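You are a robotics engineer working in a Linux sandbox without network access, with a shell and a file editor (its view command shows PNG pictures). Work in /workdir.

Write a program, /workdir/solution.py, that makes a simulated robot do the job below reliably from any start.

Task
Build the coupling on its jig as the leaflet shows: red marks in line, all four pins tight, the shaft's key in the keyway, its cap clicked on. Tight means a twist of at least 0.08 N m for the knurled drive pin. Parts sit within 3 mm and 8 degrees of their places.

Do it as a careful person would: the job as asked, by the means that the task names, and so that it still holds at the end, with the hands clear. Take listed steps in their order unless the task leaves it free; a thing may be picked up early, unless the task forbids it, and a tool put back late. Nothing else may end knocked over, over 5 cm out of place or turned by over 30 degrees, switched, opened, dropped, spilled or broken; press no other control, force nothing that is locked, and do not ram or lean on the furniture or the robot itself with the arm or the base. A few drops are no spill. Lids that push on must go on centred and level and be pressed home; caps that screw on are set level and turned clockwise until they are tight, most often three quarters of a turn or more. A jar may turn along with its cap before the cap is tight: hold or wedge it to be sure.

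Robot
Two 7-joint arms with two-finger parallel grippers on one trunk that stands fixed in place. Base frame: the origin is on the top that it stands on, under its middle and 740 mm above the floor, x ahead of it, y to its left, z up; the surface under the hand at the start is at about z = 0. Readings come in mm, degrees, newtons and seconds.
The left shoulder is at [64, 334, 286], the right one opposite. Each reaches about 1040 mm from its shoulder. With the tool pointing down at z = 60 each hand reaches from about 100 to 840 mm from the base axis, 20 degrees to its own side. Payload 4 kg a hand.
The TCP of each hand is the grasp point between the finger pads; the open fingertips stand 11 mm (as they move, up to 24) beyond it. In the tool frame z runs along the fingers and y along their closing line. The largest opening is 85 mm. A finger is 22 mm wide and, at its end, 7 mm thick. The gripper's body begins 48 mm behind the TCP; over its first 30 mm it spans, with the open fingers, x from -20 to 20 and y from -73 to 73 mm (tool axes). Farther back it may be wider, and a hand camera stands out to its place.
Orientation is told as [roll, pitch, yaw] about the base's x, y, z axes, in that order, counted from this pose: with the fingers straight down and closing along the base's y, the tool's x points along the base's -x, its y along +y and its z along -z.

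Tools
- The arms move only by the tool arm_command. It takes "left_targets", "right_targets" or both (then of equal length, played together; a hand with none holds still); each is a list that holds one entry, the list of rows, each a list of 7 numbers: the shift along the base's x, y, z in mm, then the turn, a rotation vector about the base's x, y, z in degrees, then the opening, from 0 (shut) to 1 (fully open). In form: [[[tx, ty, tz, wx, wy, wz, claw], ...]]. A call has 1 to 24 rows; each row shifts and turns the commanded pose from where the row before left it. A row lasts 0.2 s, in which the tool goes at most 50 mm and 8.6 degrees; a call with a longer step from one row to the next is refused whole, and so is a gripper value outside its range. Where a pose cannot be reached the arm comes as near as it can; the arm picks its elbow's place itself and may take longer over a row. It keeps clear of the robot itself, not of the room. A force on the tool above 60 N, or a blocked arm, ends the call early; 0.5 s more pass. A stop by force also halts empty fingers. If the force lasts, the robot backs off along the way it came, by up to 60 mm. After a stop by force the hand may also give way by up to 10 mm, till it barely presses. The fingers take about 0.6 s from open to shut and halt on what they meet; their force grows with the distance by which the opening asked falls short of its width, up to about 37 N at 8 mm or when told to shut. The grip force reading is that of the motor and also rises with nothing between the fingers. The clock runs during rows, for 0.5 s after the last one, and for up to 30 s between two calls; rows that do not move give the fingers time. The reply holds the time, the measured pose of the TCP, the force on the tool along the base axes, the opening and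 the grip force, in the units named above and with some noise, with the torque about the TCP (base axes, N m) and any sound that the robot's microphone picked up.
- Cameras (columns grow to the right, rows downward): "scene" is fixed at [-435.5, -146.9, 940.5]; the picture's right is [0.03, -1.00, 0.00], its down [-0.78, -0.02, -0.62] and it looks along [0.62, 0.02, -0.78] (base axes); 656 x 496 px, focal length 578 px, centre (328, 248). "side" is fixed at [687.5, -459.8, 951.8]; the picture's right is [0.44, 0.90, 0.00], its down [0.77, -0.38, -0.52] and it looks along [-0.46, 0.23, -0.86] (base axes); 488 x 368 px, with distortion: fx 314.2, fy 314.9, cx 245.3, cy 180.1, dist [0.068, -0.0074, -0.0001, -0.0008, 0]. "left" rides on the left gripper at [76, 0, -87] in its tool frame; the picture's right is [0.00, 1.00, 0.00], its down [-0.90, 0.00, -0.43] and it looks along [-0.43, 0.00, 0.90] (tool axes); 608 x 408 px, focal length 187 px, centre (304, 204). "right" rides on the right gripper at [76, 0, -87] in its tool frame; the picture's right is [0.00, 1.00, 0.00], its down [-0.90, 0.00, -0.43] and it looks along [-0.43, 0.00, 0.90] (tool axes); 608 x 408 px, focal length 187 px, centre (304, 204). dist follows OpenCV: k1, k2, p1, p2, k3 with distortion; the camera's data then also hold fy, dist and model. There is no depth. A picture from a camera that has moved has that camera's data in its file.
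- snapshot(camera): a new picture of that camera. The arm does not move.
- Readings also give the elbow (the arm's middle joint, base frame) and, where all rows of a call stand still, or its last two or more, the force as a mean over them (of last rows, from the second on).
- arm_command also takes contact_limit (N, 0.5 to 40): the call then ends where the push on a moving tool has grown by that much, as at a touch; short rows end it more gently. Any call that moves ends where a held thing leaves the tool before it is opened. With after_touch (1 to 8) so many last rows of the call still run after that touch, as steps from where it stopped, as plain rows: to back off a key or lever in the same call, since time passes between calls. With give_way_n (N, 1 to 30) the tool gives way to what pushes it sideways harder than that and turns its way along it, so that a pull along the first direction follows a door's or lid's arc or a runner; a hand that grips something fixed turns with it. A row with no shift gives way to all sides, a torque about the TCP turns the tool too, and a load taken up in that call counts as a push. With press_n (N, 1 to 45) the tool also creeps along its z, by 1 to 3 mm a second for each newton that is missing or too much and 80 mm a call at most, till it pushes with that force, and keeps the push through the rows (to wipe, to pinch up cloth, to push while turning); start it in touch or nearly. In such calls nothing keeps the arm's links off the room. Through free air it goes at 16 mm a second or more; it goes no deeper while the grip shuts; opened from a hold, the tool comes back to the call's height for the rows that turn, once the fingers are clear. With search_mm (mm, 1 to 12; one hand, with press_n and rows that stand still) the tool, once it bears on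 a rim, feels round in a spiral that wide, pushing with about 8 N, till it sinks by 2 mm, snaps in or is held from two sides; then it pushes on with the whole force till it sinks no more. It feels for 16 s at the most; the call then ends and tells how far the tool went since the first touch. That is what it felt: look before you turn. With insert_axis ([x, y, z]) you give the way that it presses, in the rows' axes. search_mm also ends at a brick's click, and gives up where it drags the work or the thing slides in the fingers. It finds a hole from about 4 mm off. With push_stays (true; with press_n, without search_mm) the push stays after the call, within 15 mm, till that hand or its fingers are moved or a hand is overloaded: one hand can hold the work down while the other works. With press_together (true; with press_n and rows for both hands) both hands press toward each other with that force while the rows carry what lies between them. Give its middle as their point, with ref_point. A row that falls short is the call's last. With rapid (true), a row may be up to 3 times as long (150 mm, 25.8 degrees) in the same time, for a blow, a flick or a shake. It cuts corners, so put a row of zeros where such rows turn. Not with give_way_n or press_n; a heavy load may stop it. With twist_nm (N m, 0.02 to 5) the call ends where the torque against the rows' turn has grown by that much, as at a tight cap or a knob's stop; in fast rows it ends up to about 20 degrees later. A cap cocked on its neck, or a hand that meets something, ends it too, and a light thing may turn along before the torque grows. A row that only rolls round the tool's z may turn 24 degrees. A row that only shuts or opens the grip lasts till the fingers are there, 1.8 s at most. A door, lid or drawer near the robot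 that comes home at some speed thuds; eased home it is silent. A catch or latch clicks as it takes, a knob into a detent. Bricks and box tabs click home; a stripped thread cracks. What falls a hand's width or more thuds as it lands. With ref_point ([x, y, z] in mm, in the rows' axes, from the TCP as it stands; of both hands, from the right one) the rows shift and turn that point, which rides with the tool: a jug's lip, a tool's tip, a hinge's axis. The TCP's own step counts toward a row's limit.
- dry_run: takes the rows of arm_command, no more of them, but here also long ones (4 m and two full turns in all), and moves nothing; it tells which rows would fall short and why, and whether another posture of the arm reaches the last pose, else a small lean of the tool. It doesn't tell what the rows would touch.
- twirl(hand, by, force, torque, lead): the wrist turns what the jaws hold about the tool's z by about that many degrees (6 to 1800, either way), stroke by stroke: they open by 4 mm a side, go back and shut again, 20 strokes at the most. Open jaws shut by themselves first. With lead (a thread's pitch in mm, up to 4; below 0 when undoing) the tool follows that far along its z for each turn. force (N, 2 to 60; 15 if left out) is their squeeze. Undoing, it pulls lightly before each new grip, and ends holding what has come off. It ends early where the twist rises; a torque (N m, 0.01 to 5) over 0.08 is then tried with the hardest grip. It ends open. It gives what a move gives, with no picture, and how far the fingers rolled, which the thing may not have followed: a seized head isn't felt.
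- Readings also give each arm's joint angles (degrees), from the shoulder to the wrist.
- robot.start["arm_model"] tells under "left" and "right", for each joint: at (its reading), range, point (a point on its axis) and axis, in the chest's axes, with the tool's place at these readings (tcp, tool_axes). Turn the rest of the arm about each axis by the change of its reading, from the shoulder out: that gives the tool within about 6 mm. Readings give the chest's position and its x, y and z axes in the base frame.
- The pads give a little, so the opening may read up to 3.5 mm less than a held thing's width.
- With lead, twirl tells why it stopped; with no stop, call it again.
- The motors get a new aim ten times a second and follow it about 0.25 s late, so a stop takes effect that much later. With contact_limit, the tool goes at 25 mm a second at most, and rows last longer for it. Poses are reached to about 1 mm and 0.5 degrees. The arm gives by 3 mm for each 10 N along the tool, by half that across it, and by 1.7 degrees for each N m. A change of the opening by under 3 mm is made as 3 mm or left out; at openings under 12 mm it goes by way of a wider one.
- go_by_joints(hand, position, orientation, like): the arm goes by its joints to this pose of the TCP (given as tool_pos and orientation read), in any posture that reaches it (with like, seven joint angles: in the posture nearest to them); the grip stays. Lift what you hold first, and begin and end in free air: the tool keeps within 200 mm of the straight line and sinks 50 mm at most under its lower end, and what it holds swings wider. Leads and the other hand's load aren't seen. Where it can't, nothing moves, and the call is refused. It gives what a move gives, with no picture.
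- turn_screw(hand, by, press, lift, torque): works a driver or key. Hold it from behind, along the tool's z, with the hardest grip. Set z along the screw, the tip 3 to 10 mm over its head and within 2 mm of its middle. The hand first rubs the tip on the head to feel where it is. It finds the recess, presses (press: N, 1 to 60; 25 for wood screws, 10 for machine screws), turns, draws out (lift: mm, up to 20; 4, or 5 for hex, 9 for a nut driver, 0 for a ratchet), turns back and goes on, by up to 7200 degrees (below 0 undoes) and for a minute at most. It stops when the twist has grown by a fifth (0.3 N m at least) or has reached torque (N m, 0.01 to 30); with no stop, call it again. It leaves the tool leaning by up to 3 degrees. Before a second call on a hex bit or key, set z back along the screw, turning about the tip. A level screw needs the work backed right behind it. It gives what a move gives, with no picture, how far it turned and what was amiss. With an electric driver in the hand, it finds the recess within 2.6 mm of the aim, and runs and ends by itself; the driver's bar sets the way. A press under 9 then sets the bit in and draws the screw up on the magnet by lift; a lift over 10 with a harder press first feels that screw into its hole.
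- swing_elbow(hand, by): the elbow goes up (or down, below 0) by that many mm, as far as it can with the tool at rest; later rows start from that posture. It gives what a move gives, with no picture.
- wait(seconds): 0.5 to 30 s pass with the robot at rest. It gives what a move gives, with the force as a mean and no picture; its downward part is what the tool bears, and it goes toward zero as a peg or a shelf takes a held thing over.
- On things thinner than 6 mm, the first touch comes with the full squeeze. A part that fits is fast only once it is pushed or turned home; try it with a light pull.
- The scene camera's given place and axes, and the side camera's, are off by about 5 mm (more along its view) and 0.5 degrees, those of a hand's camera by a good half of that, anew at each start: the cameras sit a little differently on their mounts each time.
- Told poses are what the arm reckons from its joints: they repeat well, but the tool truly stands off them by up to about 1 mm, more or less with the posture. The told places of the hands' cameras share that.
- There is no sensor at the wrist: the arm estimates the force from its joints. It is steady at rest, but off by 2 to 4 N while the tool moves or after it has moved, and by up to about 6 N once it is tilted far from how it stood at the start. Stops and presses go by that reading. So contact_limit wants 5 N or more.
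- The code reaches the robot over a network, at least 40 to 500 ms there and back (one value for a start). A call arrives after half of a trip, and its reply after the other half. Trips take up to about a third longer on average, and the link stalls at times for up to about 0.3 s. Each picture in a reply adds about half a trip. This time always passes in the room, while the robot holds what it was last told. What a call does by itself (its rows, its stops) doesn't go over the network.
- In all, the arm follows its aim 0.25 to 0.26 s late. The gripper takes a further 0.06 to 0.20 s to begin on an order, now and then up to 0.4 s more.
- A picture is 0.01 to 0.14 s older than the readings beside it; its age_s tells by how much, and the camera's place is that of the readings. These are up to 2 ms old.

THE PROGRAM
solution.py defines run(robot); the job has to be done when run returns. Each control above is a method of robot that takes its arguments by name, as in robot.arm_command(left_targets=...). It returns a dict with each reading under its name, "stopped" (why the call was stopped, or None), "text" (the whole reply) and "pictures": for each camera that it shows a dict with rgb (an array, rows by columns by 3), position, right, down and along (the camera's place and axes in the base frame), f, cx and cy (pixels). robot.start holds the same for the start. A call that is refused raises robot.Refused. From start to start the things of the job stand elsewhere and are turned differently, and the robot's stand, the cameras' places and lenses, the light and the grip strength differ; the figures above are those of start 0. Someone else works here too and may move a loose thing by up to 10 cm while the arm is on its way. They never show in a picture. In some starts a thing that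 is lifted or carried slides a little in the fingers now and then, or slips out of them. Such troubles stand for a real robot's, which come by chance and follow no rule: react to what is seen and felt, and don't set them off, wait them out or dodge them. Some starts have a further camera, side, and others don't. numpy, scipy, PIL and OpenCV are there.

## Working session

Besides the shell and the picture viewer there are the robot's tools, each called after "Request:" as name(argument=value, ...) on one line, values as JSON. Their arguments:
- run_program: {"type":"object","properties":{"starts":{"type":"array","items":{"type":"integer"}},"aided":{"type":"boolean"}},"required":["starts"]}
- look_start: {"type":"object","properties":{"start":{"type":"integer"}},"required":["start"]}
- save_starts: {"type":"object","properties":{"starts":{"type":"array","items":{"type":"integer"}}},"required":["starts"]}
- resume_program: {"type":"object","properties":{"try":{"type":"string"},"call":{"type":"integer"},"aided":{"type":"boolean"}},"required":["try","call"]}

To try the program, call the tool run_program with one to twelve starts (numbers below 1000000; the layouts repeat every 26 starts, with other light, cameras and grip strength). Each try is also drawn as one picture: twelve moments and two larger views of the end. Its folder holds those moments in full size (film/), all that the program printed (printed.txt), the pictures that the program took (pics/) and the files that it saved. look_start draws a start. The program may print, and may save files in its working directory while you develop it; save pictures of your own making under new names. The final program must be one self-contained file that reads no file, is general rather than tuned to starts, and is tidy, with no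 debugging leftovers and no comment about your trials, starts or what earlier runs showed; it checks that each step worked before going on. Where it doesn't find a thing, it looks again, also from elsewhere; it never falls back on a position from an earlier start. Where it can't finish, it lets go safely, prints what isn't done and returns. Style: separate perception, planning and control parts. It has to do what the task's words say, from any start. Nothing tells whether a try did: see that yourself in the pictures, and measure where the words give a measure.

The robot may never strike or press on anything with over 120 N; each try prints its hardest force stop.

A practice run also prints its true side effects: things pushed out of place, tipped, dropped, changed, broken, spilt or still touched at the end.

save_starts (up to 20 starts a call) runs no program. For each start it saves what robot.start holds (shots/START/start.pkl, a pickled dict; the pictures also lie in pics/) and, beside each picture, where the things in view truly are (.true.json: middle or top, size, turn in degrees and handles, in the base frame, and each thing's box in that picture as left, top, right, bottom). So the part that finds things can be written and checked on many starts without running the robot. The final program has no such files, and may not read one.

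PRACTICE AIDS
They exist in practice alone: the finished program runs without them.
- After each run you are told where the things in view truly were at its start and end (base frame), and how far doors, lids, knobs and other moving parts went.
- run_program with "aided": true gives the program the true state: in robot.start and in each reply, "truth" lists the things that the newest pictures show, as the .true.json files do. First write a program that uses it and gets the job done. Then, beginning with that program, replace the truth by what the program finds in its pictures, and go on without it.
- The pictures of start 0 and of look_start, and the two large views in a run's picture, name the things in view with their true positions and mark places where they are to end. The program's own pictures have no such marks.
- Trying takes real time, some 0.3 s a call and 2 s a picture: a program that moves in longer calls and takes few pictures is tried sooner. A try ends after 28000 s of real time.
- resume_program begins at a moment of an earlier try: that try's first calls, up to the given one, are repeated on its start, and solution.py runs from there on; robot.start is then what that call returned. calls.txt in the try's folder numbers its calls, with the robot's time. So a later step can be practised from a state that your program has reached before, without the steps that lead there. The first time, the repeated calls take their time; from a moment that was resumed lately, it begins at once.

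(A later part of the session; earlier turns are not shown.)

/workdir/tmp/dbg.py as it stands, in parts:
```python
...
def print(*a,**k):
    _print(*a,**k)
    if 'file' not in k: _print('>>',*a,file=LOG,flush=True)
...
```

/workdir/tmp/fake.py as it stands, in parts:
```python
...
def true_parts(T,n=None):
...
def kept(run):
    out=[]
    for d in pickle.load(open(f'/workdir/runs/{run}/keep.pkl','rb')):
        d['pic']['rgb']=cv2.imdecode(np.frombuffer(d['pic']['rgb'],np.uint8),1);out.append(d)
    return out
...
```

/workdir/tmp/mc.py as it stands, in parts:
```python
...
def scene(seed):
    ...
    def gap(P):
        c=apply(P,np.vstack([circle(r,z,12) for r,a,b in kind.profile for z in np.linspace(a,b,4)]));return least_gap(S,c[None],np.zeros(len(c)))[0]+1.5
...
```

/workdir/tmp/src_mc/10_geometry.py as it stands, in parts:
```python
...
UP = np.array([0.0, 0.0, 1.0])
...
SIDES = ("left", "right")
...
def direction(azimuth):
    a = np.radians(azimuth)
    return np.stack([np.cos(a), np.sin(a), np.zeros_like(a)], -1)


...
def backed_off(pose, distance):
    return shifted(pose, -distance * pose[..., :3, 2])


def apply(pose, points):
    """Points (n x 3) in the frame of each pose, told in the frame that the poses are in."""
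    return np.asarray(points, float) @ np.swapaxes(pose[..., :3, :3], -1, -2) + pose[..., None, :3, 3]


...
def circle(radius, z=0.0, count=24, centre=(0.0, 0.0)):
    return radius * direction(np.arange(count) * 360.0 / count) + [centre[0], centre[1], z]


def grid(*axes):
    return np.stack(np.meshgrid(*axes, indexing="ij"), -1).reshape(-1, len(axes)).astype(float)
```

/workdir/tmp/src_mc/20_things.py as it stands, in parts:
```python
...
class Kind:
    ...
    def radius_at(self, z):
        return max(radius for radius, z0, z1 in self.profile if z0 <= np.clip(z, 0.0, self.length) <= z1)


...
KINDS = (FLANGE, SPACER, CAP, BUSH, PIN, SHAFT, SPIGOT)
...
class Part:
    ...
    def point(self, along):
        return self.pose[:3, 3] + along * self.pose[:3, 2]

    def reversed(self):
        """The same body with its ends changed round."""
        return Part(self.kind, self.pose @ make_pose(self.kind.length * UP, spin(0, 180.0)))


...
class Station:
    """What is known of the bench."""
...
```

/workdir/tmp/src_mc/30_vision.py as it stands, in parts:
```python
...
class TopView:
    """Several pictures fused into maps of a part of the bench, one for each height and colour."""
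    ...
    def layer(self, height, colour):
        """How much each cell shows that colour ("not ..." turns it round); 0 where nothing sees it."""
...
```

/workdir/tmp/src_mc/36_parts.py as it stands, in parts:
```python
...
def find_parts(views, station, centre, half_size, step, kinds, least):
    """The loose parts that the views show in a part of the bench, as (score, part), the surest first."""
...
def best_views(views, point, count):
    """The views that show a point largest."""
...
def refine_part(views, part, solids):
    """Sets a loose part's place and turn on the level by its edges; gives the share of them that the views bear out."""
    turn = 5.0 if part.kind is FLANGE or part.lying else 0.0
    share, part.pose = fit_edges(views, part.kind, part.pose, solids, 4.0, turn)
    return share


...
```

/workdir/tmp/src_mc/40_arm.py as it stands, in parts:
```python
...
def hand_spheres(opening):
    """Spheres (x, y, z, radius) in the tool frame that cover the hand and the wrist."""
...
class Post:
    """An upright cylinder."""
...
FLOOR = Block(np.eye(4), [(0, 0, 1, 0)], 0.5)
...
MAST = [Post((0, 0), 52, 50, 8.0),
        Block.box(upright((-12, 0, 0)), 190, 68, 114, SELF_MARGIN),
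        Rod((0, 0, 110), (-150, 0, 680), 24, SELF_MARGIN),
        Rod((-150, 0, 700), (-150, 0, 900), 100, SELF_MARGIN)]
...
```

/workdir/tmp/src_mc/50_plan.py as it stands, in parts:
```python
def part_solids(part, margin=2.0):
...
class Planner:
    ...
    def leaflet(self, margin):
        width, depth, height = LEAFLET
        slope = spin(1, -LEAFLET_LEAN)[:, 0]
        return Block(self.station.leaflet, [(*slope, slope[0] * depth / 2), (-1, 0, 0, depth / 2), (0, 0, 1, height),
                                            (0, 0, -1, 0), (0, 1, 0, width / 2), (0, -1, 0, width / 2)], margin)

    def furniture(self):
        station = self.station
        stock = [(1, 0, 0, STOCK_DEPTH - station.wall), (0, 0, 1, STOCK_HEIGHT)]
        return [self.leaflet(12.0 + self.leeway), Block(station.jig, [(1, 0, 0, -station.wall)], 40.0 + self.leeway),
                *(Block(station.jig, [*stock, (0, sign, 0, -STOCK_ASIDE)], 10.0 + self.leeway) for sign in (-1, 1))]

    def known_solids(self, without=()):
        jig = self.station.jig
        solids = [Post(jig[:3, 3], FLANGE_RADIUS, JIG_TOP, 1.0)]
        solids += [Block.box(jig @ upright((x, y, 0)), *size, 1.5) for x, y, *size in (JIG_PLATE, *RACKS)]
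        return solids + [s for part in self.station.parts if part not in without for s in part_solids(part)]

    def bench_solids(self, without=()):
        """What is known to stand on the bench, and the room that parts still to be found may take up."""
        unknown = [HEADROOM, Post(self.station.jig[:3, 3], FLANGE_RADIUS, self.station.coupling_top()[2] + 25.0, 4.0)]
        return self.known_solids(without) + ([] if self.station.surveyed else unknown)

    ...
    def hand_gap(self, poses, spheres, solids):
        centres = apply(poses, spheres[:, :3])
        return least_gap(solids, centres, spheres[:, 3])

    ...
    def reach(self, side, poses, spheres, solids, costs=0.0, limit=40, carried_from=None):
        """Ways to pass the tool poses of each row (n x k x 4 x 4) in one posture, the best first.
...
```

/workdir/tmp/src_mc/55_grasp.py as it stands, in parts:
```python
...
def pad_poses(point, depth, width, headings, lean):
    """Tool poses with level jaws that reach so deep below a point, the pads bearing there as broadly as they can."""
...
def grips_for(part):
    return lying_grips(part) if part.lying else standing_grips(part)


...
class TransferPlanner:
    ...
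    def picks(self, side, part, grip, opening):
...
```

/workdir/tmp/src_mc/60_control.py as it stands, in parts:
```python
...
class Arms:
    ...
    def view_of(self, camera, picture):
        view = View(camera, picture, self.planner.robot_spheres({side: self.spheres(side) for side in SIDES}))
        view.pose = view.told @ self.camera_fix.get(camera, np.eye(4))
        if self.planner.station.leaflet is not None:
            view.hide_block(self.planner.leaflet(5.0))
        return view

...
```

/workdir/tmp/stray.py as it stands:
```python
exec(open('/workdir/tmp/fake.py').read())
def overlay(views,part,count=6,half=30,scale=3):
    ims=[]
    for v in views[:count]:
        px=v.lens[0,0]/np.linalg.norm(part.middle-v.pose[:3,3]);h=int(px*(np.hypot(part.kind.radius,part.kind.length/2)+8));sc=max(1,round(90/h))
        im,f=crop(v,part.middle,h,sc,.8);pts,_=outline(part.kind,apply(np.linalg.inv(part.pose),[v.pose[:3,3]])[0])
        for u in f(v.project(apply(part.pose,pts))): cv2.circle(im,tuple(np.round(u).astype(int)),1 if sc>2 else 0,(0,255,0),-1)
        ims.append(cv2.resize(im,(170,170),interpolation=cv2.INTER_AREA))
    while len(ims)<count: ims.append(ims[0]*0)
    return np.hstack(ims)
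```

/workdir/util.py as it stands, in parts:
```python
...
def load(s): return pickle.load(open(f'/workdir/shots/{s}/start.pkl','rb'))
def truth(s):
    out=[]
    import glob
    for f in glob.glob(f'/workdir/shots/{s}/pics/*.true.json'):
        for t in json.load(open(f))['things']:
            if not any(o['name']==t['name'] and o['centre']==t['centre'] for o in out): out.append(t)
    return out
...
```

View /workdir/tmp/o.png

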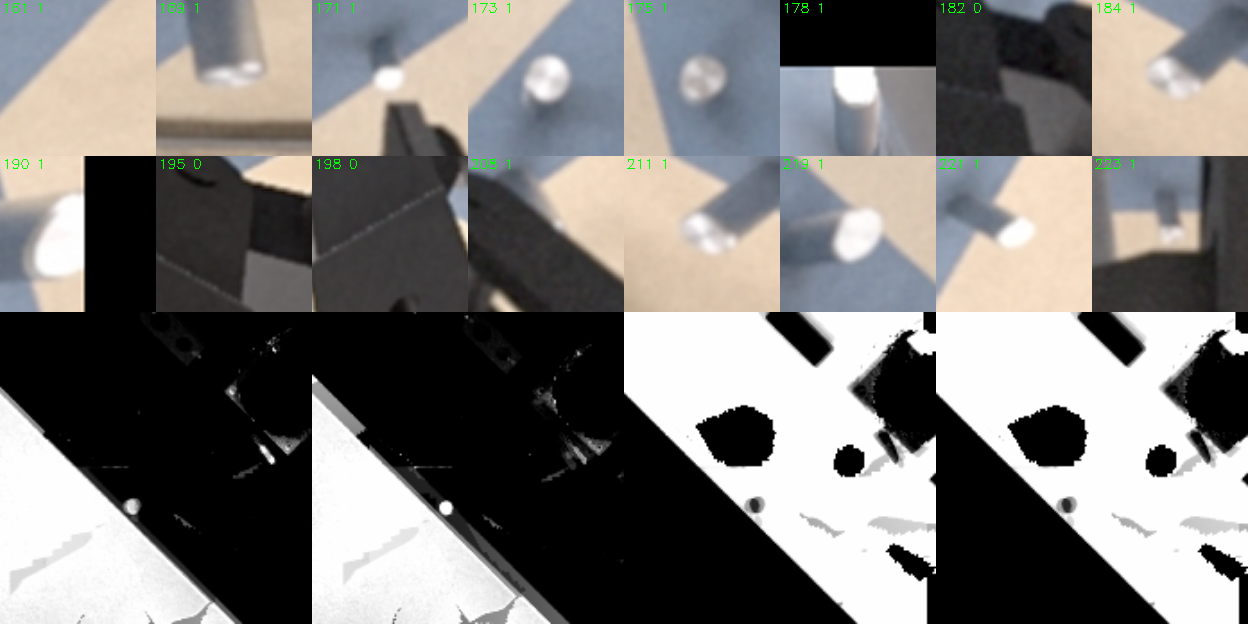

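```bash
cd /workdir && cat > tmp/mc2.py <<'E'
__name__='x';exec(open('/workdir/tmp/mc.py').read())
SEEDS=[0,4,29,49,50,59,82,87,89,95,105,119,120,136,158,174,199,207,255,256,259,260,264,282,286,291]
def plan_view(st,pl,part,half=200,sc=.6):
    c=part.middle;G=grid(np.arange(half,-half,-1/sc),np.arange(half,-half,-1/sc));n=int(np.sqrt(len(G)));im=np.full((n,n,3),255,np.uint8)
    for z,col in ((5,(190,190,190)),(20,(150,150,150)),(55,(110,110,160)),(105,(60,60,220))):
        P=np.c_[G+c[:2],np.full(len(G),z)];S=pl.known_solids([part])+[pl.leaflet(0.)]+[Post(m.base,47,330,0) for m in pl.models.values()]+[Post((0,0),52,50,0)]
        g=np.min([s.gap(P) for s in S]+([MAST[1].gap(P)+15] if z>100 else []),0).reshape(n,n);im[g<0]=col
    g=np.min([s.gap(np.c_[G+c[:2],np.full(len(G),part.kind.radius)]) for s in part_solids(part,0)],0).reshape(n,n);im[g<0]=(255,0,0);return im
if sys.argv[1:]==['why']:
  ims=[]
  for seed in SEEDS:
    n,k,st,pl,tp,part,stop=scene(seed);hand=0;arm=0
    for p in (part,part.reversed())[:1+part.kind.reversible]:
      part.pose=p.pose
      for g in grips_for(part):
        for play in (4.5,12):
            hand+=pl.hand_gap(g.poses,hand_spheres(min(85,g.width+play)),pl.bench_solids([part])+pl.furniture()+MAST+[FLOOR])[0]>=0
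            arm+=sum(bool(tp.picks(side,part,g,min(85,g.width+play))) for side in SIDES)
    print(seed,part.kind.name,hand,arm,end=' | ',flush=True);im=plan_view(st,pl,part,150,.6);cv2.putText(im,f'{seed} {part.kind.name} {hand} {arm}',(2,12),0,.45,(0,120,0));im[:,-1]=im[-1]=0;ims.append(im)
  while len(ims)%7: ims.append(ims[0]*0)
  cv2.imwrite('tmp/o.png',np.vstack([np.hstack(ims[i:i+7]) for i in range(0,len(ims),7)])[...,::-1])
E
python3 tmp/mc2.py why
```

```text
0 pin 0 0 | 4 cap 0 0 | 29 bush 0 0 | 49 spigot 0 0 | 50 shaft 200 0 | 59 pin 2 4 | 82 cap 0 0 | 87 pin 2 0 | 89 pin 0 0 | 95 pin 2 0 | 105 pin 36 0 | 119 cap 2 0 | 120 shaft 15 0 | 136 bush 0 0 | 158 cap 0 0 | 174 shaft 46 0 | 199 pin 34 0 | 207 bush 0 0 | 255 shaft 52 0 | 256 pin 0 0 | 259 pin 2 0 | 260 cap 122 0 | 264 spigot 143 0 | 282 pin 6 0 | 286 spigot 0 0 | 291 bush 0 0 | 
```

View /workdir/tmp/o.png

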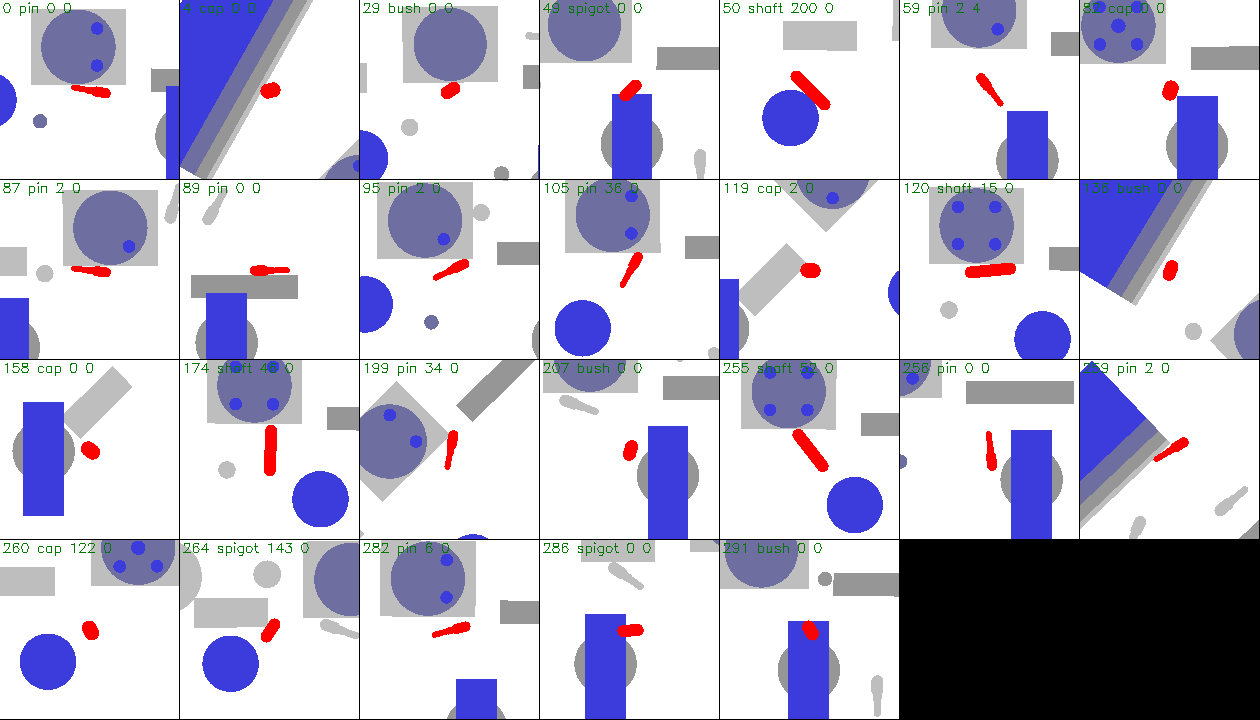

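```bash
cd /workdir && cat > tmp/mc3.py <<'E'
exec(open('/workdir/tmp/mc2.py').read())
def body(part):
    k=part.kind;return apply(part.pose,np.vstack([circle(r,z,12) for r,a,b in k.profile for z in np.linspace(a,b,max(3,int((b-a)/3)))]))
def rakes(part,heights=(2.5,6.,12.)):
    B=body(part);k=part.kind;out={}
    for along in np.linspace(6,k.length-6,max(2,int(k.length/15))):
        for tip in heights:
            if tip>k.radius+0.45*k.radius_at(along): continue
            for h in np.arange(0,360,15.):
                c=part.point(along);u=direction(h);w=np.cross(UP,u)
                near=B[np.abs((B-c)@u)<16]@w;width=near.max()-near.min();c=c+((near.max()+near.min())/2-c@w)*w
                if width>75: continue
                for lean in (0,20,-20,35,-35,50,-50,62,72):
                    P=pad_poses(c*(1,1,0)+(tip+5)*UP,5.,2*k.radius,[h],lean)[0];out.setdefault(int(np.ceil((width+5)/8)*8),[]).append(P)
    return out
for seed in SEEDS:
    t=time.time();n,k,st,pl,tp,part,stop=scene(seed);S=pl.bench_solids([part]);res=[]
    R=rakes(part)
    for side in SIDES:
        c=0
        for w,P in R.items():
            P=np.array(P);c+=len(pl.reach(side,np.stack([backed_off(P,40.),backed_off(P,15.),P],1),[hand_spheres(w)]*3,S,limit=5))
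        res.append(c)
    G=grid(np.arange(0,360,15.),[0,20,-20,35,-35,50,-50,62,72]);top=[]
    for along in np.linspace(5,part.kind.length-5,3):
        for lean in set(G[:,1]): top.append(pad_poses(part.point(along)+(part.kind.radius_at(along)+1)*UP,1.,0.,np.arange(0,360,15.),lean))
    P=np.vstack(top);r2=[len(pl.reach(side,np.stack([backed_off(P,40.),backed_off(P,15.),P],1),[hand_spheres(0)]*3,S,limit=5)) for side in SIDES]
    print(seed,part.kind.name,'rake',res,'top',r2,'%.0fs'%(time.time()-t),flush=True)
E
python3 tmp/mc3.py
```

```text
0 pin rake [71, 89] top [13, 29] 1s
4 cap rake [0, 1] top [55, 60] 1s
29 bush rake [15, 60] top [20, 55] 1s
49 spigot rake [0, 0] top [0, 0] 1s
50 shaft rake [8, 8] top [0, 0] 1s
59 pin rake [3, 21] top [8, 25] 1s
82 cap rake [0, 0] top [0, 0] 1s
87 pin rake [61, 31] top [34, 12] 1s
89 pin rake [29, 29] top [22, 14] 1s
95 pin rake [13, 85] top [24, 58] 1s
105 pin rake [0, 33] top [22, 55] 1s
119 cap rake [63, 32] top [60, 57] 1s
120 shaft rake [6, 1] top [16, 10] 1s
136 bush rake [3, 3] top [60, 60] 1s
158 cap rake [6, 0] top [35, 21] 1s
174 shaft rake [43, 12] top [30, 15] 1s
199 pin rake [54, 146] top [44, 60] 2s
207 bush rake [0, 0] top [5, 4] 1s
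255 shaft rake [11, 0] top [8, 3] 1s
256 pin rake [0, 10] top [4, 24] 1s
259 pin rake [0, 144] top [3, 52] 1s
260 cap rake [14, 21] top [8, 25] 1s
264 spigot rake [8, 12] top [12, 34] 1s
282 pin rake [38, 34] top [25, 23] 1s
286 spigot rake [0, 0] top [0, 0] 1s
291 bush rake [0, 0] top [0, 0] 0s
```

```bash
cd /workdir && cat > tmp/t67.py <<'E'
exec(open('/workdir/tmp/stray.py').read())
import re
def survey_views(run):
    D=kept(run);S=sorted(int(re.findall(r'state_(\d+)',f)[0]) for f in glob.glob(f'runs/{run}/state_*.pkl'))
    first=[n for n in S if n>20][0];st0=pickle.load(open(f'runs/{run}/state_{first}.pkl','rb'))
    V=[]
    for d in D:
        if d['n']<first and d['by']=='look_from':
            d['fix']=st0['fix'][d['cam']];v,st=view_of(d);v.n=d['n'];V.append(v)
    st=Station(*st0['station'][:3]);return V,st,st0
def rated_parts(views,station):
    rated=[]
    for score,part in find_parts(views,station,station.jig[:3,3],680,2.0,KINDS,0.25):
        share=refine_part(best_views(views,part.middle,3),part,[]);rated.append((score,share,part))
    return rated
if __name__=='__main__':
  for run in sys.argv[1:]:
    V,st,_=survey_views(run);n=int(run.split('start')[1])%26;T=true_parts(truth(n));R=rated_parts(V,st)
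    top=TopView(V,st.jig[:3,3],700,4);x,y,_=np.moveaxis((top.cells-st.jig[:3,3])@st.jig[:3,:3],-1,0);b=top.layer(0.,'bench')>.5
    print(run,len(V),'front',np.percentile(x[b],99.7).round(),'sides',np.percentile(y[b],[.1,99.9]).round())
    hit=lambda p:min([np.linalg.norm((t.middle-p.middle)[:2]) for t in T if t.kind is p.kind]+[99])<14
    print('  true',' '.join('%s%.2f'%(p.kind.name[:2],a*s) for a,s,p in R if hit(p)))
    print('  false',' '.join('%s%.2f*%.2f%s'%(p.kind.name[:2],a,s,apply(np.linalg.inv(st.jig),[p.middle])[0][:2].round()) for a,s,p in R if not hit(p) and a*s>.08))
    print('  missed',[(t.kind.name,round(t.tilt),apply(np.linalg.inv(st.jig),[t.middle])[0][:2].round()) for t in T if not any(p.kind is t.kind and np.linalg.norm((t.middle-p.middle)[:2])<14 for _,_,p in R)],flush=True)
E
(python3 tmp/t67.py 034_start70 034_start76 034_start74 034_start69 034_start72 034_start75 > tmp/a.txt &  python3 tmp/t67.py 033_start56 033_start59 033_start61 033_start64 033_start67 033_start68 > tmp/b.txt; wait); cat tmp/a.txt tmp/b.txt | cut -c1-260
```

```text
034_start70 21 front 325.0 sides [-696.  962.]
  true pi0.54 pi0.40 sp0.58 sh0.31 fl0.42 sp0.50 ca0.45 pi0.34 bu0.37 bu0.29 bu0.32 bu0.30 pi0.12
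  false sp0.46*0.31[-53. 576.] pi0.42*0.39[256. 636.] bu0.36*0.31[-164. -666.] bu0.28*0.36[210. 636.] pi0.26*0.50[ 88. 676.]
  missed []
034_start76 29 front 323.0 sides [-698.  700.]
  true sh0.51 sp0.50 fl0.46 pi0.37 pi0.29 sp0.54 pi0.32 ca0.44 bu0.34 pi0.26 bu0.33 bu0.42 bu0.42
  false sh0.57*0.16[ 139. -637.] sp0.41*0.21[ -63. -585.]
  missed []
034_start74 25 front 324.0 sides [-697.  693.]
  true pi0.51 fl0.50 sh0.47 pi0.39 sp0.44 ca0.39 pi0.34 sp0.45 bu0.39 pi0.27 bu0.35 bu0.31 bu0.35
  false sp0.46*0.22[  71. -625.] pi0.38*0.23[-286.  653.] bu0.27*0.39[-323.  650.]
  missed []
034_start69 25 front 324.0 sides [-698.  701.]
  true sp0.54 pi0.56 sp0.57 pi0.44 fl0.46 pi0.35 sh0.40 ca0.34 bu0.32 bu0.29 bu0.45 bu0.38 pi0.15
  false sh0.58*0.17[221. 624.] pi0.51*0.25[-324.  467.] sp0.46*0.21[234. 669.]
  missed []
034_start72 21 front 324.0 sides [-701.  698.]
  true pi0.40 fl0.50 sp0.35 pi0.40 ca0.52 bu0.48 pi0.30 sp0.38 bu0.33 sh0.25 bu0.37 pi0.24 bu0.23
  false bu0.38*0.36[-246.  661.]
  missed []
034_start75 25 front 325.0 sides [-696.  962.]
  true pi0.49 pi0.31 pi0.37 sp0.37 sh0.55 sp0.45 fl0.49 bu0.33 ca0.43 bu0.32 bu0.45 bu0.37 pi0.18
  false bu0.35*0.23[-141.  625.] bu0.32*0.34[281. 654.]
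  missed []
033_start56 21 front 324.0 sides [-698.  697.]
  true pi0.46 pi0.48 sh0.46 sp0.50 pi0.44 sp0.51 fl0.38 pi0.33 ca0.36 bu0.44 bu0.39 bu0.41 bu0.36
  false sp0.48*0.22[ 142. -653.]
  missed []
033_start59 21 front 324.0 sides [-696.  697.]
  true sp0.45 sp0.34 pi0.37 pi0.38 pi0.35 bu0.42 fl0.41 sh0.41 bu0.40 ca0.44 bu0.37 bu0.34 pi0.16
  false sh0.60*0.29[238. 621.] sp0.51*0.19[248. 665.] sp0.50*0.19[ 139. -651.] sh0.48*0.19[262. 620.]
  missed []
033_start61 25 front 325.0 sides [-695.  962.]
  true pi0.45 fl0.57 sp0.52 pi0.41 sp0.47 sh0.47 ca0.56 pi0.37 bu0.29 bu0.29 bu0.45 bu0.43 pi0.20
  false sp0.52*0.22[  -8. -678.] bu0.36*0.28[-192.  627.] bu0.35*0.35[-150.  627.]
  missed []
033_start64 21 front 323.0 sides [-696.  962.]
  true pi0.44 sp0.48 pi0.40 pi0.42 sh0.51 fl0.46 pi0.37 sp0.58 bu0.48 ca0.49 bu0.35 bu0.34 bu0.31
  false pi0.33*0.25[122. 696.] sp0.30*0.32[-318.  446.]
  missed []
033_start67 21 front 322.0 sides [-698.  699.]
  true pi0.58 sh0.45 pi0.39 sp0.59 pi0.34 sp0.45 fl0.33 ca0.40 bu0.27 pi0.33 bu0.35 bu0.16 bu0.11
  false sh0.61*0.25[204. 628.] sp0.49*0.17[-80. 575.] sp0.46*0.24[ 141. -653.]
  missed []
033_start68 21 front 325.0 sides [-699.  962.]
  true sp0.42 pi0.43 pi0.43 sh0.51 pi0.46 sp0.57 fl0.49 ca0.46 bu0.33 bu0.45 bu0.41 pi0.27 bu0.45
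  false bu0.35*0.33[223. 618.]
  missed []
```

```bash
cd /workdir && for r in 034_start76 034_start74; do sed -n '/STEP find the parts/,/STEP put in bush 1/p' runs/$r/log.txt | grep -v "look_from\|go_by\|arm_c" | cut -c1-170; done; grep -A8 "no pin is in sight" runs/034_start76/log.txt | grep -v "look_from\|go_by\|arm_c" | cut -c1-170;  sed -n '/no pin is in sight/,/STEP/p' runs/034_start76/log.txt | grep -v "look_from\|go_by\|arm_c" | cut -c1-170
```

```text
STEP find the parts after call 0
     stray pin at [274.7 271.1  26. ] [58, 60, 62, 65] sure 0.40 [273.9 270.4  15.1] no truth 6s
     stray pin at [214.9 267.6  26. ] [68, 70, 73, 76] sure 0.42 [216.2 267.2  16.6] no truth 5s
STEP make room after call 76
TRANSFER pin [273.9 270.4  15.1] right stage -10 0 17.0 29.0 4.3 [76.8 62.7  0.  42.9  8.5 79.5 57.2] [ 49.9  41.3   0.  100.1   0.   38.6  -4.9]
   79 look right confirm
     refine pin 0.66 no truth
   87 299.5 carry_out wait r {'seconds': 0.5} [306.2, 319.6, 91.2] [0.9, 0.1, 0.2] 0.0 
TRANSFER pin [216.2 267.2  16.6] right stage 10 22 17.0 29.0 4.0 [ 71.6  49.9   0.   70.4 -10.3  55.2  65.6] [ 38.   44.3   0.   98.7 -27.4  49.  132.3]
   92 look right confirm
     refine pin 0.49 no truth
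     seat pin 0.20 False no truth
     seat pin 0.12 False no truth
     seat pin 0.21 False no truth
     seat pin 0.19 False no truth
     spots [array([200.8, 245.8,   0. ]), array([200.8,  68.8,   0. ]), array([296.8, 332.8,   0. ])]
     stray pin at [200.8 245.8  26. ] [132, 135, 138, 141] sure 0.12 [195.8 234.1  11.7] no truth 5s
     stray pin at [200.8  68.8  26. ] [144, 146, 149, 151] sure 0.06 [195.8  43.1  32.4] no truth 5s
     stray pin at [296.8 332.8  26. ] [154, 156, 159, 162] sure 0.13 [295.5 334.8  18.4] no truth 4s
     stray pin at [250.  179.6  62.3] [106, 108, 110, 112] sure 0.09 [203.  146.4  63.8] no truth 18s
     spots [array([-117.2,  281.8,    0. ]), array([605.8, 674.8,   0. ]), array([-309.2,  -90.2,    0. ])]
     stray pin at [-117.2  281.8   26. ] [188, 191, 193, 200] sure 0.05 [-113.4  279.5    4.7] no truth 6s
     stray pin at [-309.2  -90.2   26. ] [204, 207, 209, 212] sure 0.01 [-283.8  -90.1    4.3] no truth 3s
     spots [array([602.8, 677.8,   0. ]), array([-429.2,  248.8,    0. ]), array([-459.2, -375.2,    0. ])]
     stray pin at [-429.2  248.8   26. ] [260, 263, 266, 268] sure 0.00 [-407.9  271.2    3.9] no truth 4s
     stray pin at [-459.2 -375.2   26. ] [273, 275, 277, 279] sure 0.01 [-432.  -397.     4.6] no truth 5s
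>> The pin was not found.
STEP put in bush 1 after call 279
STEP find the parts after call 0
     stray pin at [179.9 274.4  26. ] [67, 69, 72, 75] sure 0.37 [181.3 272.7  14.8] no truth 6s
STEP make room after call 75
TRANSFER pin [181.3 272.7  14.8] left stage 45 35 17.0 37.0 2.6 [-58.9  46.2 -28.3 129.1  -2.4  48.9 150.8] [ 12.4  47.5 -27.6 113.3 -36.1  26.1 121.4]
   81 look left confirm
     refine pin 0.44 no truth
   87 286.9 carry_out wait r {'seconds': 0.5} [245.1, -647.8, 447.5] [0.9, -0.9, -1.4] 85.1 
     seat pin 0.19 False no truth
     seat pin 0.15 False no truth
     seat pin 0.16 False no truth
     seat pin 0.19 False no truth
     spots [array([186.8, 279.8,   0. ]), array([ 87.8, 429.8,   0. ]), array([90.8, 69.8,  0. ])]
     stray pin at [186.8 279.8  26. ] [112, 115, 118, 121] sure 0.37 [179.2 271.3  15.2] no truth 6s
>> The pin was found again.
TRANSFER pin [179.2 271.3  15.2] left stage 45 35 17.0 37.0 2.8 [-59.6  45.8 -28.5 130.   -2.4  48.1 150.6] [ 12.4  47.5 -27.6 113.3 -36.1  26.1 121.4]
   129 look left confirm
     refine pin 0.51 no truth
   136 422.6 carry_out wait r {'seconds': 0.5} [245.3, -648.0, 447.3] [0.2, -1.1, -1.1] 85.1 
     seat pin 0.19 False no truth
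     seat pin 0.17 False no truth
     seat pin 0.16 False no truth
     seat pin 0.18 False no truth
     spots [array([193.2, 277.2,   0. ]), array([ 85.2, 430.2,   0. ]), array([91.2, 67.2,  0. ])]
     stray pin at [193.2 277.2  26. ] [162, 164, 167, 170] sure 0.37 [182.2 266.1  15.9] no truth 5s
>> The pin was found again.
STEP put in bush 1 after call 170
>> put in pin 4: no pin is in sight
>> put in pin 4: no pin is in sight
     seat pin 0.21 False no truth
     spots [array([287.5, 289.1,   0. ]), array([197.5, 244.1,   0. ]), array([299.5, 115.1,   0. ])]
     stray pin at [287.5 289.1  26. ] [647, 649, 652, 655] sure 0.39 [282.6 273.9  14.9] no truth 2s
>> The pin was found again.
TRANSFER pin [282.6 273.9  14.9] left stage 44 35 17.0 37.0 2.1 [-56.1  46.7 -28.  120.5 -11.8  50.7 146. ] [  9.1  52.5 -25.5  96.3 -11.6  54.  129.7]
   662 look left confirm
     refine pin 0.46 no truth
TRANSFER pin [331.   20.1   8.5] left  22 -68 17.0 37.0 3.1 [ 28.8  39.5   0.  100.1 -23.2  54.5 137.1] [-32.1  44.7   0.  131.5 -36.   71.   -2.4]
   678 look left confirm
     refine pin 0.47 no truth
     refine pin 0.46 no truth
   691 look left see_coupling
     in hand no truth base [250.  178.5] 177.8
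     seat pin 0.56 True no truth
STEP tighten pin 1 after call 704
```

```bash
cd /workdir && sed -n '/STEP make room/,/seat pin/p' runs/034_start76/log.txt | grep -v "look_from" | cut -c1-200 | head -32; sed -n '/STEP make room/,/STEP put in bush 1/p' runs/034_start74/log.txt | grep  "arm_c\|stopped\|TRANS" | cut -c1-200;  grep "TRANSFER pin" runs/034_start74/log.txt | cut -c1-100
```

```text
STEP make room after call 76
TRANSFER pin [273.9 270.4  15.1] right stage -10 0 17.0 29.0 4.3 [76.8 62.7  0.  42.9  8.5 79.5 57.2] [ 49.9  41.3   0.  100.1   0.   38.6  -4.9]
   77 266.7 set_opening arm_c r  [214.9, 267.7, 110.5] [-0.2, -0.5, 0.2] 29.6 
   78 278.1 <genexpr> go_by r  [250.4, 292.7, 89.1] [-0.5, -0.8, -1.3] 29.2 
   79 look right confirm
     refine pin 0.66 no truth
   80 280.0 move arm_c r  [254.7, 289.5, 58.2] [0.3, 0.3, 1.0] 29.6 
   81 281.2 move arm_c r  [254.5, 289.6, 59.7] [0.4, 1.4, -0.1] 29.6 
   82 283.7 move arm_c r {'contact_limit': 7.0} [257.3, 287.4, 30.3] [-0.4, 0.3, 0.7] 29.2 
   83 284.9 move arm_c r  [257.9, 285.4, 29.0] [-0.4, -0.8, 0.1] 29.6 
   84 286.3 set_opening arm_c r  [257.8, 285.4, 28.9] [-0.6, -0.7, 0.2] 17.0 
   85 295.2 move arm_c r  [257.9, 287.0, 50.2] [0.5, 0.3, -0.7] 17.0 
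   86 298.3 <genexpr> go_by r  [306.0, 319.5, 91.0] [1.1, 0.0, 0.2] 0.0 ['stopped (right hand): the held thing left the tool; the commanded pose is now the measured']
   87 299.5 carry_out wait r {'seconds': 0.5} [306.2, 319.6, 91.2] [0.9, 0.1, 0.2] 0.0 
   88 300.7 set_opening arm_c r  [306.6, 319.9, 92.4] [0.8, -0.9, -0.9] 10.0 
   89 302.3 move arm_c r  [304.3, 304.3, 139.1] [0.8, 1.3, -2.1] 10.0 
TRANSFER pin [216.2 267.2  16.6] right stage 10 22 17.0 29.0 4.0 [ 71.6  49.9   0.   70.4 -10.3  55.2  65.6] [ 38.   44.3   0.   98.7 -27.4  49.  132.3]
   90 305.1 set_opening arm_c r  [304.2, 304.3, 138.9] [0.6, 1.0, -2.2] 28.9 
   91 308.6 <genexpr> go_by r  [211.4, 272.5, 92.6] [0.0, -1.3, -0.5] 28.9 
   92 look right confirm
     refine pin 0.49 no truth
   93 310.5 move arm_c r  [207.7, 276.1, 63.1] [0.5, -0.3, 0.1] 28.9 
   94 312.8 move arm_c r {'contact_limit': 7.0} [205.3, 280.1, 33.5] [-0.3, -0.6, -1.0] 28.9 
   95 314.2 set_opening arm_c r  [205.3, 280.0, 33.4] [-0.5, -0.7, -1.2] 17.8 
   96 325.3 move arm_c r  [204.1, 284.9, 54.2] [0.4, 0.3, -0.7] 17.8 
   97 327.3 <genexpr> go_by r  [388.1, 302.4, 132.1] [1.8, -1.1, -2.2] 17.8 
   98 329.7 <genexpr> go_by r  [304.2, -48.0, 48.9] [-1.6, 0.4, -1.3] 17.8 
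   99 332.5 <genexpr> go_by r  [339.2, 26.7, 48.8] [-1.2, -2.1, -0.7] 17.8 
   100 333.9 move arm_c r {'contact_limit': 7.0} [339.1, 27.1, 40.6] [-0.1, -0.8, -0.4] 17.8 
   101 336.3 move arm_c r {'contact_limit': 6.0} [340.0, 27.4, 30.5] [-0.3, -0.4, 1.5] 17.0 
   102 337.6 set_opening arm_c r  [339.9, 27.3, 28.6] [0.1, 0.0, -2.2] 26.3 
   103 339.2 move arm_c r  [356.3, 17.5, 75.5] [-0.6, -0.6, -2.6] 26.3 
TRANSFER pin [181.3 272.7  14.8] left stage 45 35 17.0 37.0 2.6 [-58.9  46.2 -28.3 129.1  -2.4  48.9 150.8] [ 12.4  47.5 -27.6 113.3 -36.1  26.1 121.4]
   76 250.2 set_opening arm_c l  [-94.1, 663.8, 447.9] [0.1, -0.3, -2.0] 36.8 
   82 271.2 move arm_c l  [205.3, 317.4, 51.4] [-0.9, -3.1, -2.4] 36.8 
   83 272.5 move arm_c l  [204.5, 318.2, 50.4] [-1.1, -3.7, -2.7] 36.8 
   84 274.9 move arm_c l {'contact_limit': 7.0} [194.9, 298.4, 29.6] [1.3, -1.3, -2.6] 36.8 
   85 276.4 set_opening arm_c l  [195.1, 298.6, 29.7] [1.6, -1.2, -2.3] 17.2 
   86 285.7 move arm_c l  [195.8, 301.6, 49.4] [0.2, -2.6, -3.0] 0.0 ['stopped in row 4 (left hand): the held thing left the tool; the commanded pose is now the ']
   88 288.2 set_opening arm_c l  [195.7, 301.4, 49.3] [0.1, -2.5, -2.9] 9.9 
   89 290.0 move arm_c l  [212.2, 333.1, 85.0] [-1.1, -2.6, -3.0] 9.9 
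TRANSFER pin [179.2 271.3  15.2] left stage 45 35 17.0 37.0 2.8 [-59.6  45.8 -28.5 130.   -2.4  48.1 150.6] [ 12.4  47.5 -27.6 113.3 -36.1  26.1 121.4]
   122 380.9 set_opening arm_c l  [-94.2, 664.3, 447.9] [0.0, -0.9, -0.5] 36.8 
   130 404.3 move arm_c l  [201.5, 317.2, 51.7] [-2.2, -3.1, -2.7] 36.8 
   131 405.6 move arm_c l  [202.2, 316.7, 51.4] [-2.6, -3.5, -2.9] 36.8 
   132 408.2 move arm_c l {'contact_limit': 7.0} [192.3, 297.0, 29.6] [-0.5, -2.3, -0.5] 36.8 
   133 409.5 move arm_c l  [193.2, 297.9, 29.8] [-1.3, -1.7, -1.0] 36.8 
   134 411.0 set_opening arm_c l  [192.9, 297.9, 30.4] [-1.3, -1.1, -1.5] 17.2 
   135 421.4 move arm_c l  [193.5, 302.4, 50.4] [-1.7, -2.8, -2.1] 0.0 ['stopped in row 4 (left hand): the held thing left the tool; the commanded pose is now the ']
   137 424.1 set_opening arm_c l  [193.5, 302.3, 50.3] [-1.7, -2.7, -2.0] 9.9 
   138 425.8 move arm_c l  [210.2, 334.0, 85.3] [-1.6, -2.9, -1.7] 9.9 
TRANSFER pin [181.3 272.7  14.8] left stage 45 35 17.0 37.0 2.6 [-58.9  46.2 -28.3 129.1  -2.4  48.9
TRANSFER pin [179.2 271.3  15.2] left stage 45 35 17.0 37.0 2.8 [-59.6  45.8 -28.5 130.   -2.4  48.1
TRANSFER pin [182.2 266.1  15.9] left stage 48 35 17.0 37.0 2.7 [-54.7  48.3 -27.3 126.4  -2.9  51.7
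TRANSFER pin [308.1 -60.3   8.5] left  22 -68 17.0 37.0 3.4 [ 36.9  34.5   0.  111.7 -37.9  37.2 114
TRANSFER pin [302.7 -58.4   8.5] left  22 -68 17.0 37.0 3.4 [ 37.2  33.8   0.  113.4 -39.   36.1 114
TRANSFER pin [227.6  16.5   8.5] right  22 -68 17.0 37.0 3.9 [  86.8   35.2    0.   110.1   27.7   4
TRANSFER pin [160.3 -76.7   8.5] left stage 0 0 17.0 37.0 3.3 [ 78.5  32.6   0.  108.6   0.   38.9  
TRANSFER pin [228.2 -20.1   8.5] left  22 -68 17.0 37.0 3.3 [  79.9   42.     0.    94.2   15.9   61
TRANSFER pin [ 15.6 146.9   8.5] right stage 0 0 17.0 37.0 3.3 [ 76.6  43.4 -29.2  93.   25.7  50.5 
TRANSFER pin [208.3  -0.    8.5] right  -18 72 17.0 37.0 4.1 [ 55.9  39.5   0.   97.7  -9.   59.4 -2
```

```bash
cd /workdir && wc -l src/*.py && cat build.sh && ls runs | tail -20
```

```text
     6 src/00_doc.py
    93 src/10_geometry.py
   161 src/20_things.py
   212 src/30_vision.py
   143 src/35_edges.py
   137 src/36_parts.py
   178 src/37_strays.py
   188 src/40_arm.py
   206 src/50_plan.py
   130 src/52_path.py
   267 src/55_grasp.py
   136 src/60_control.py
   234 src/70_look.py
   301 src/80_job.py
  2392 total
#!/bin/bash
# usage: build.sh [extra files...]
cd /workdir; cat src/[0-8]*.py "$@" > solution.py
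031_start66
031_start73
032_start53
032_start55
032_start57
032_start60
032_start62
032_start65
033_start56
033_start59
033_start61
033_start64
033_start67
033_start68
034_start69
034_start70
034_start72
034_start74
034_start75
034_start76
```

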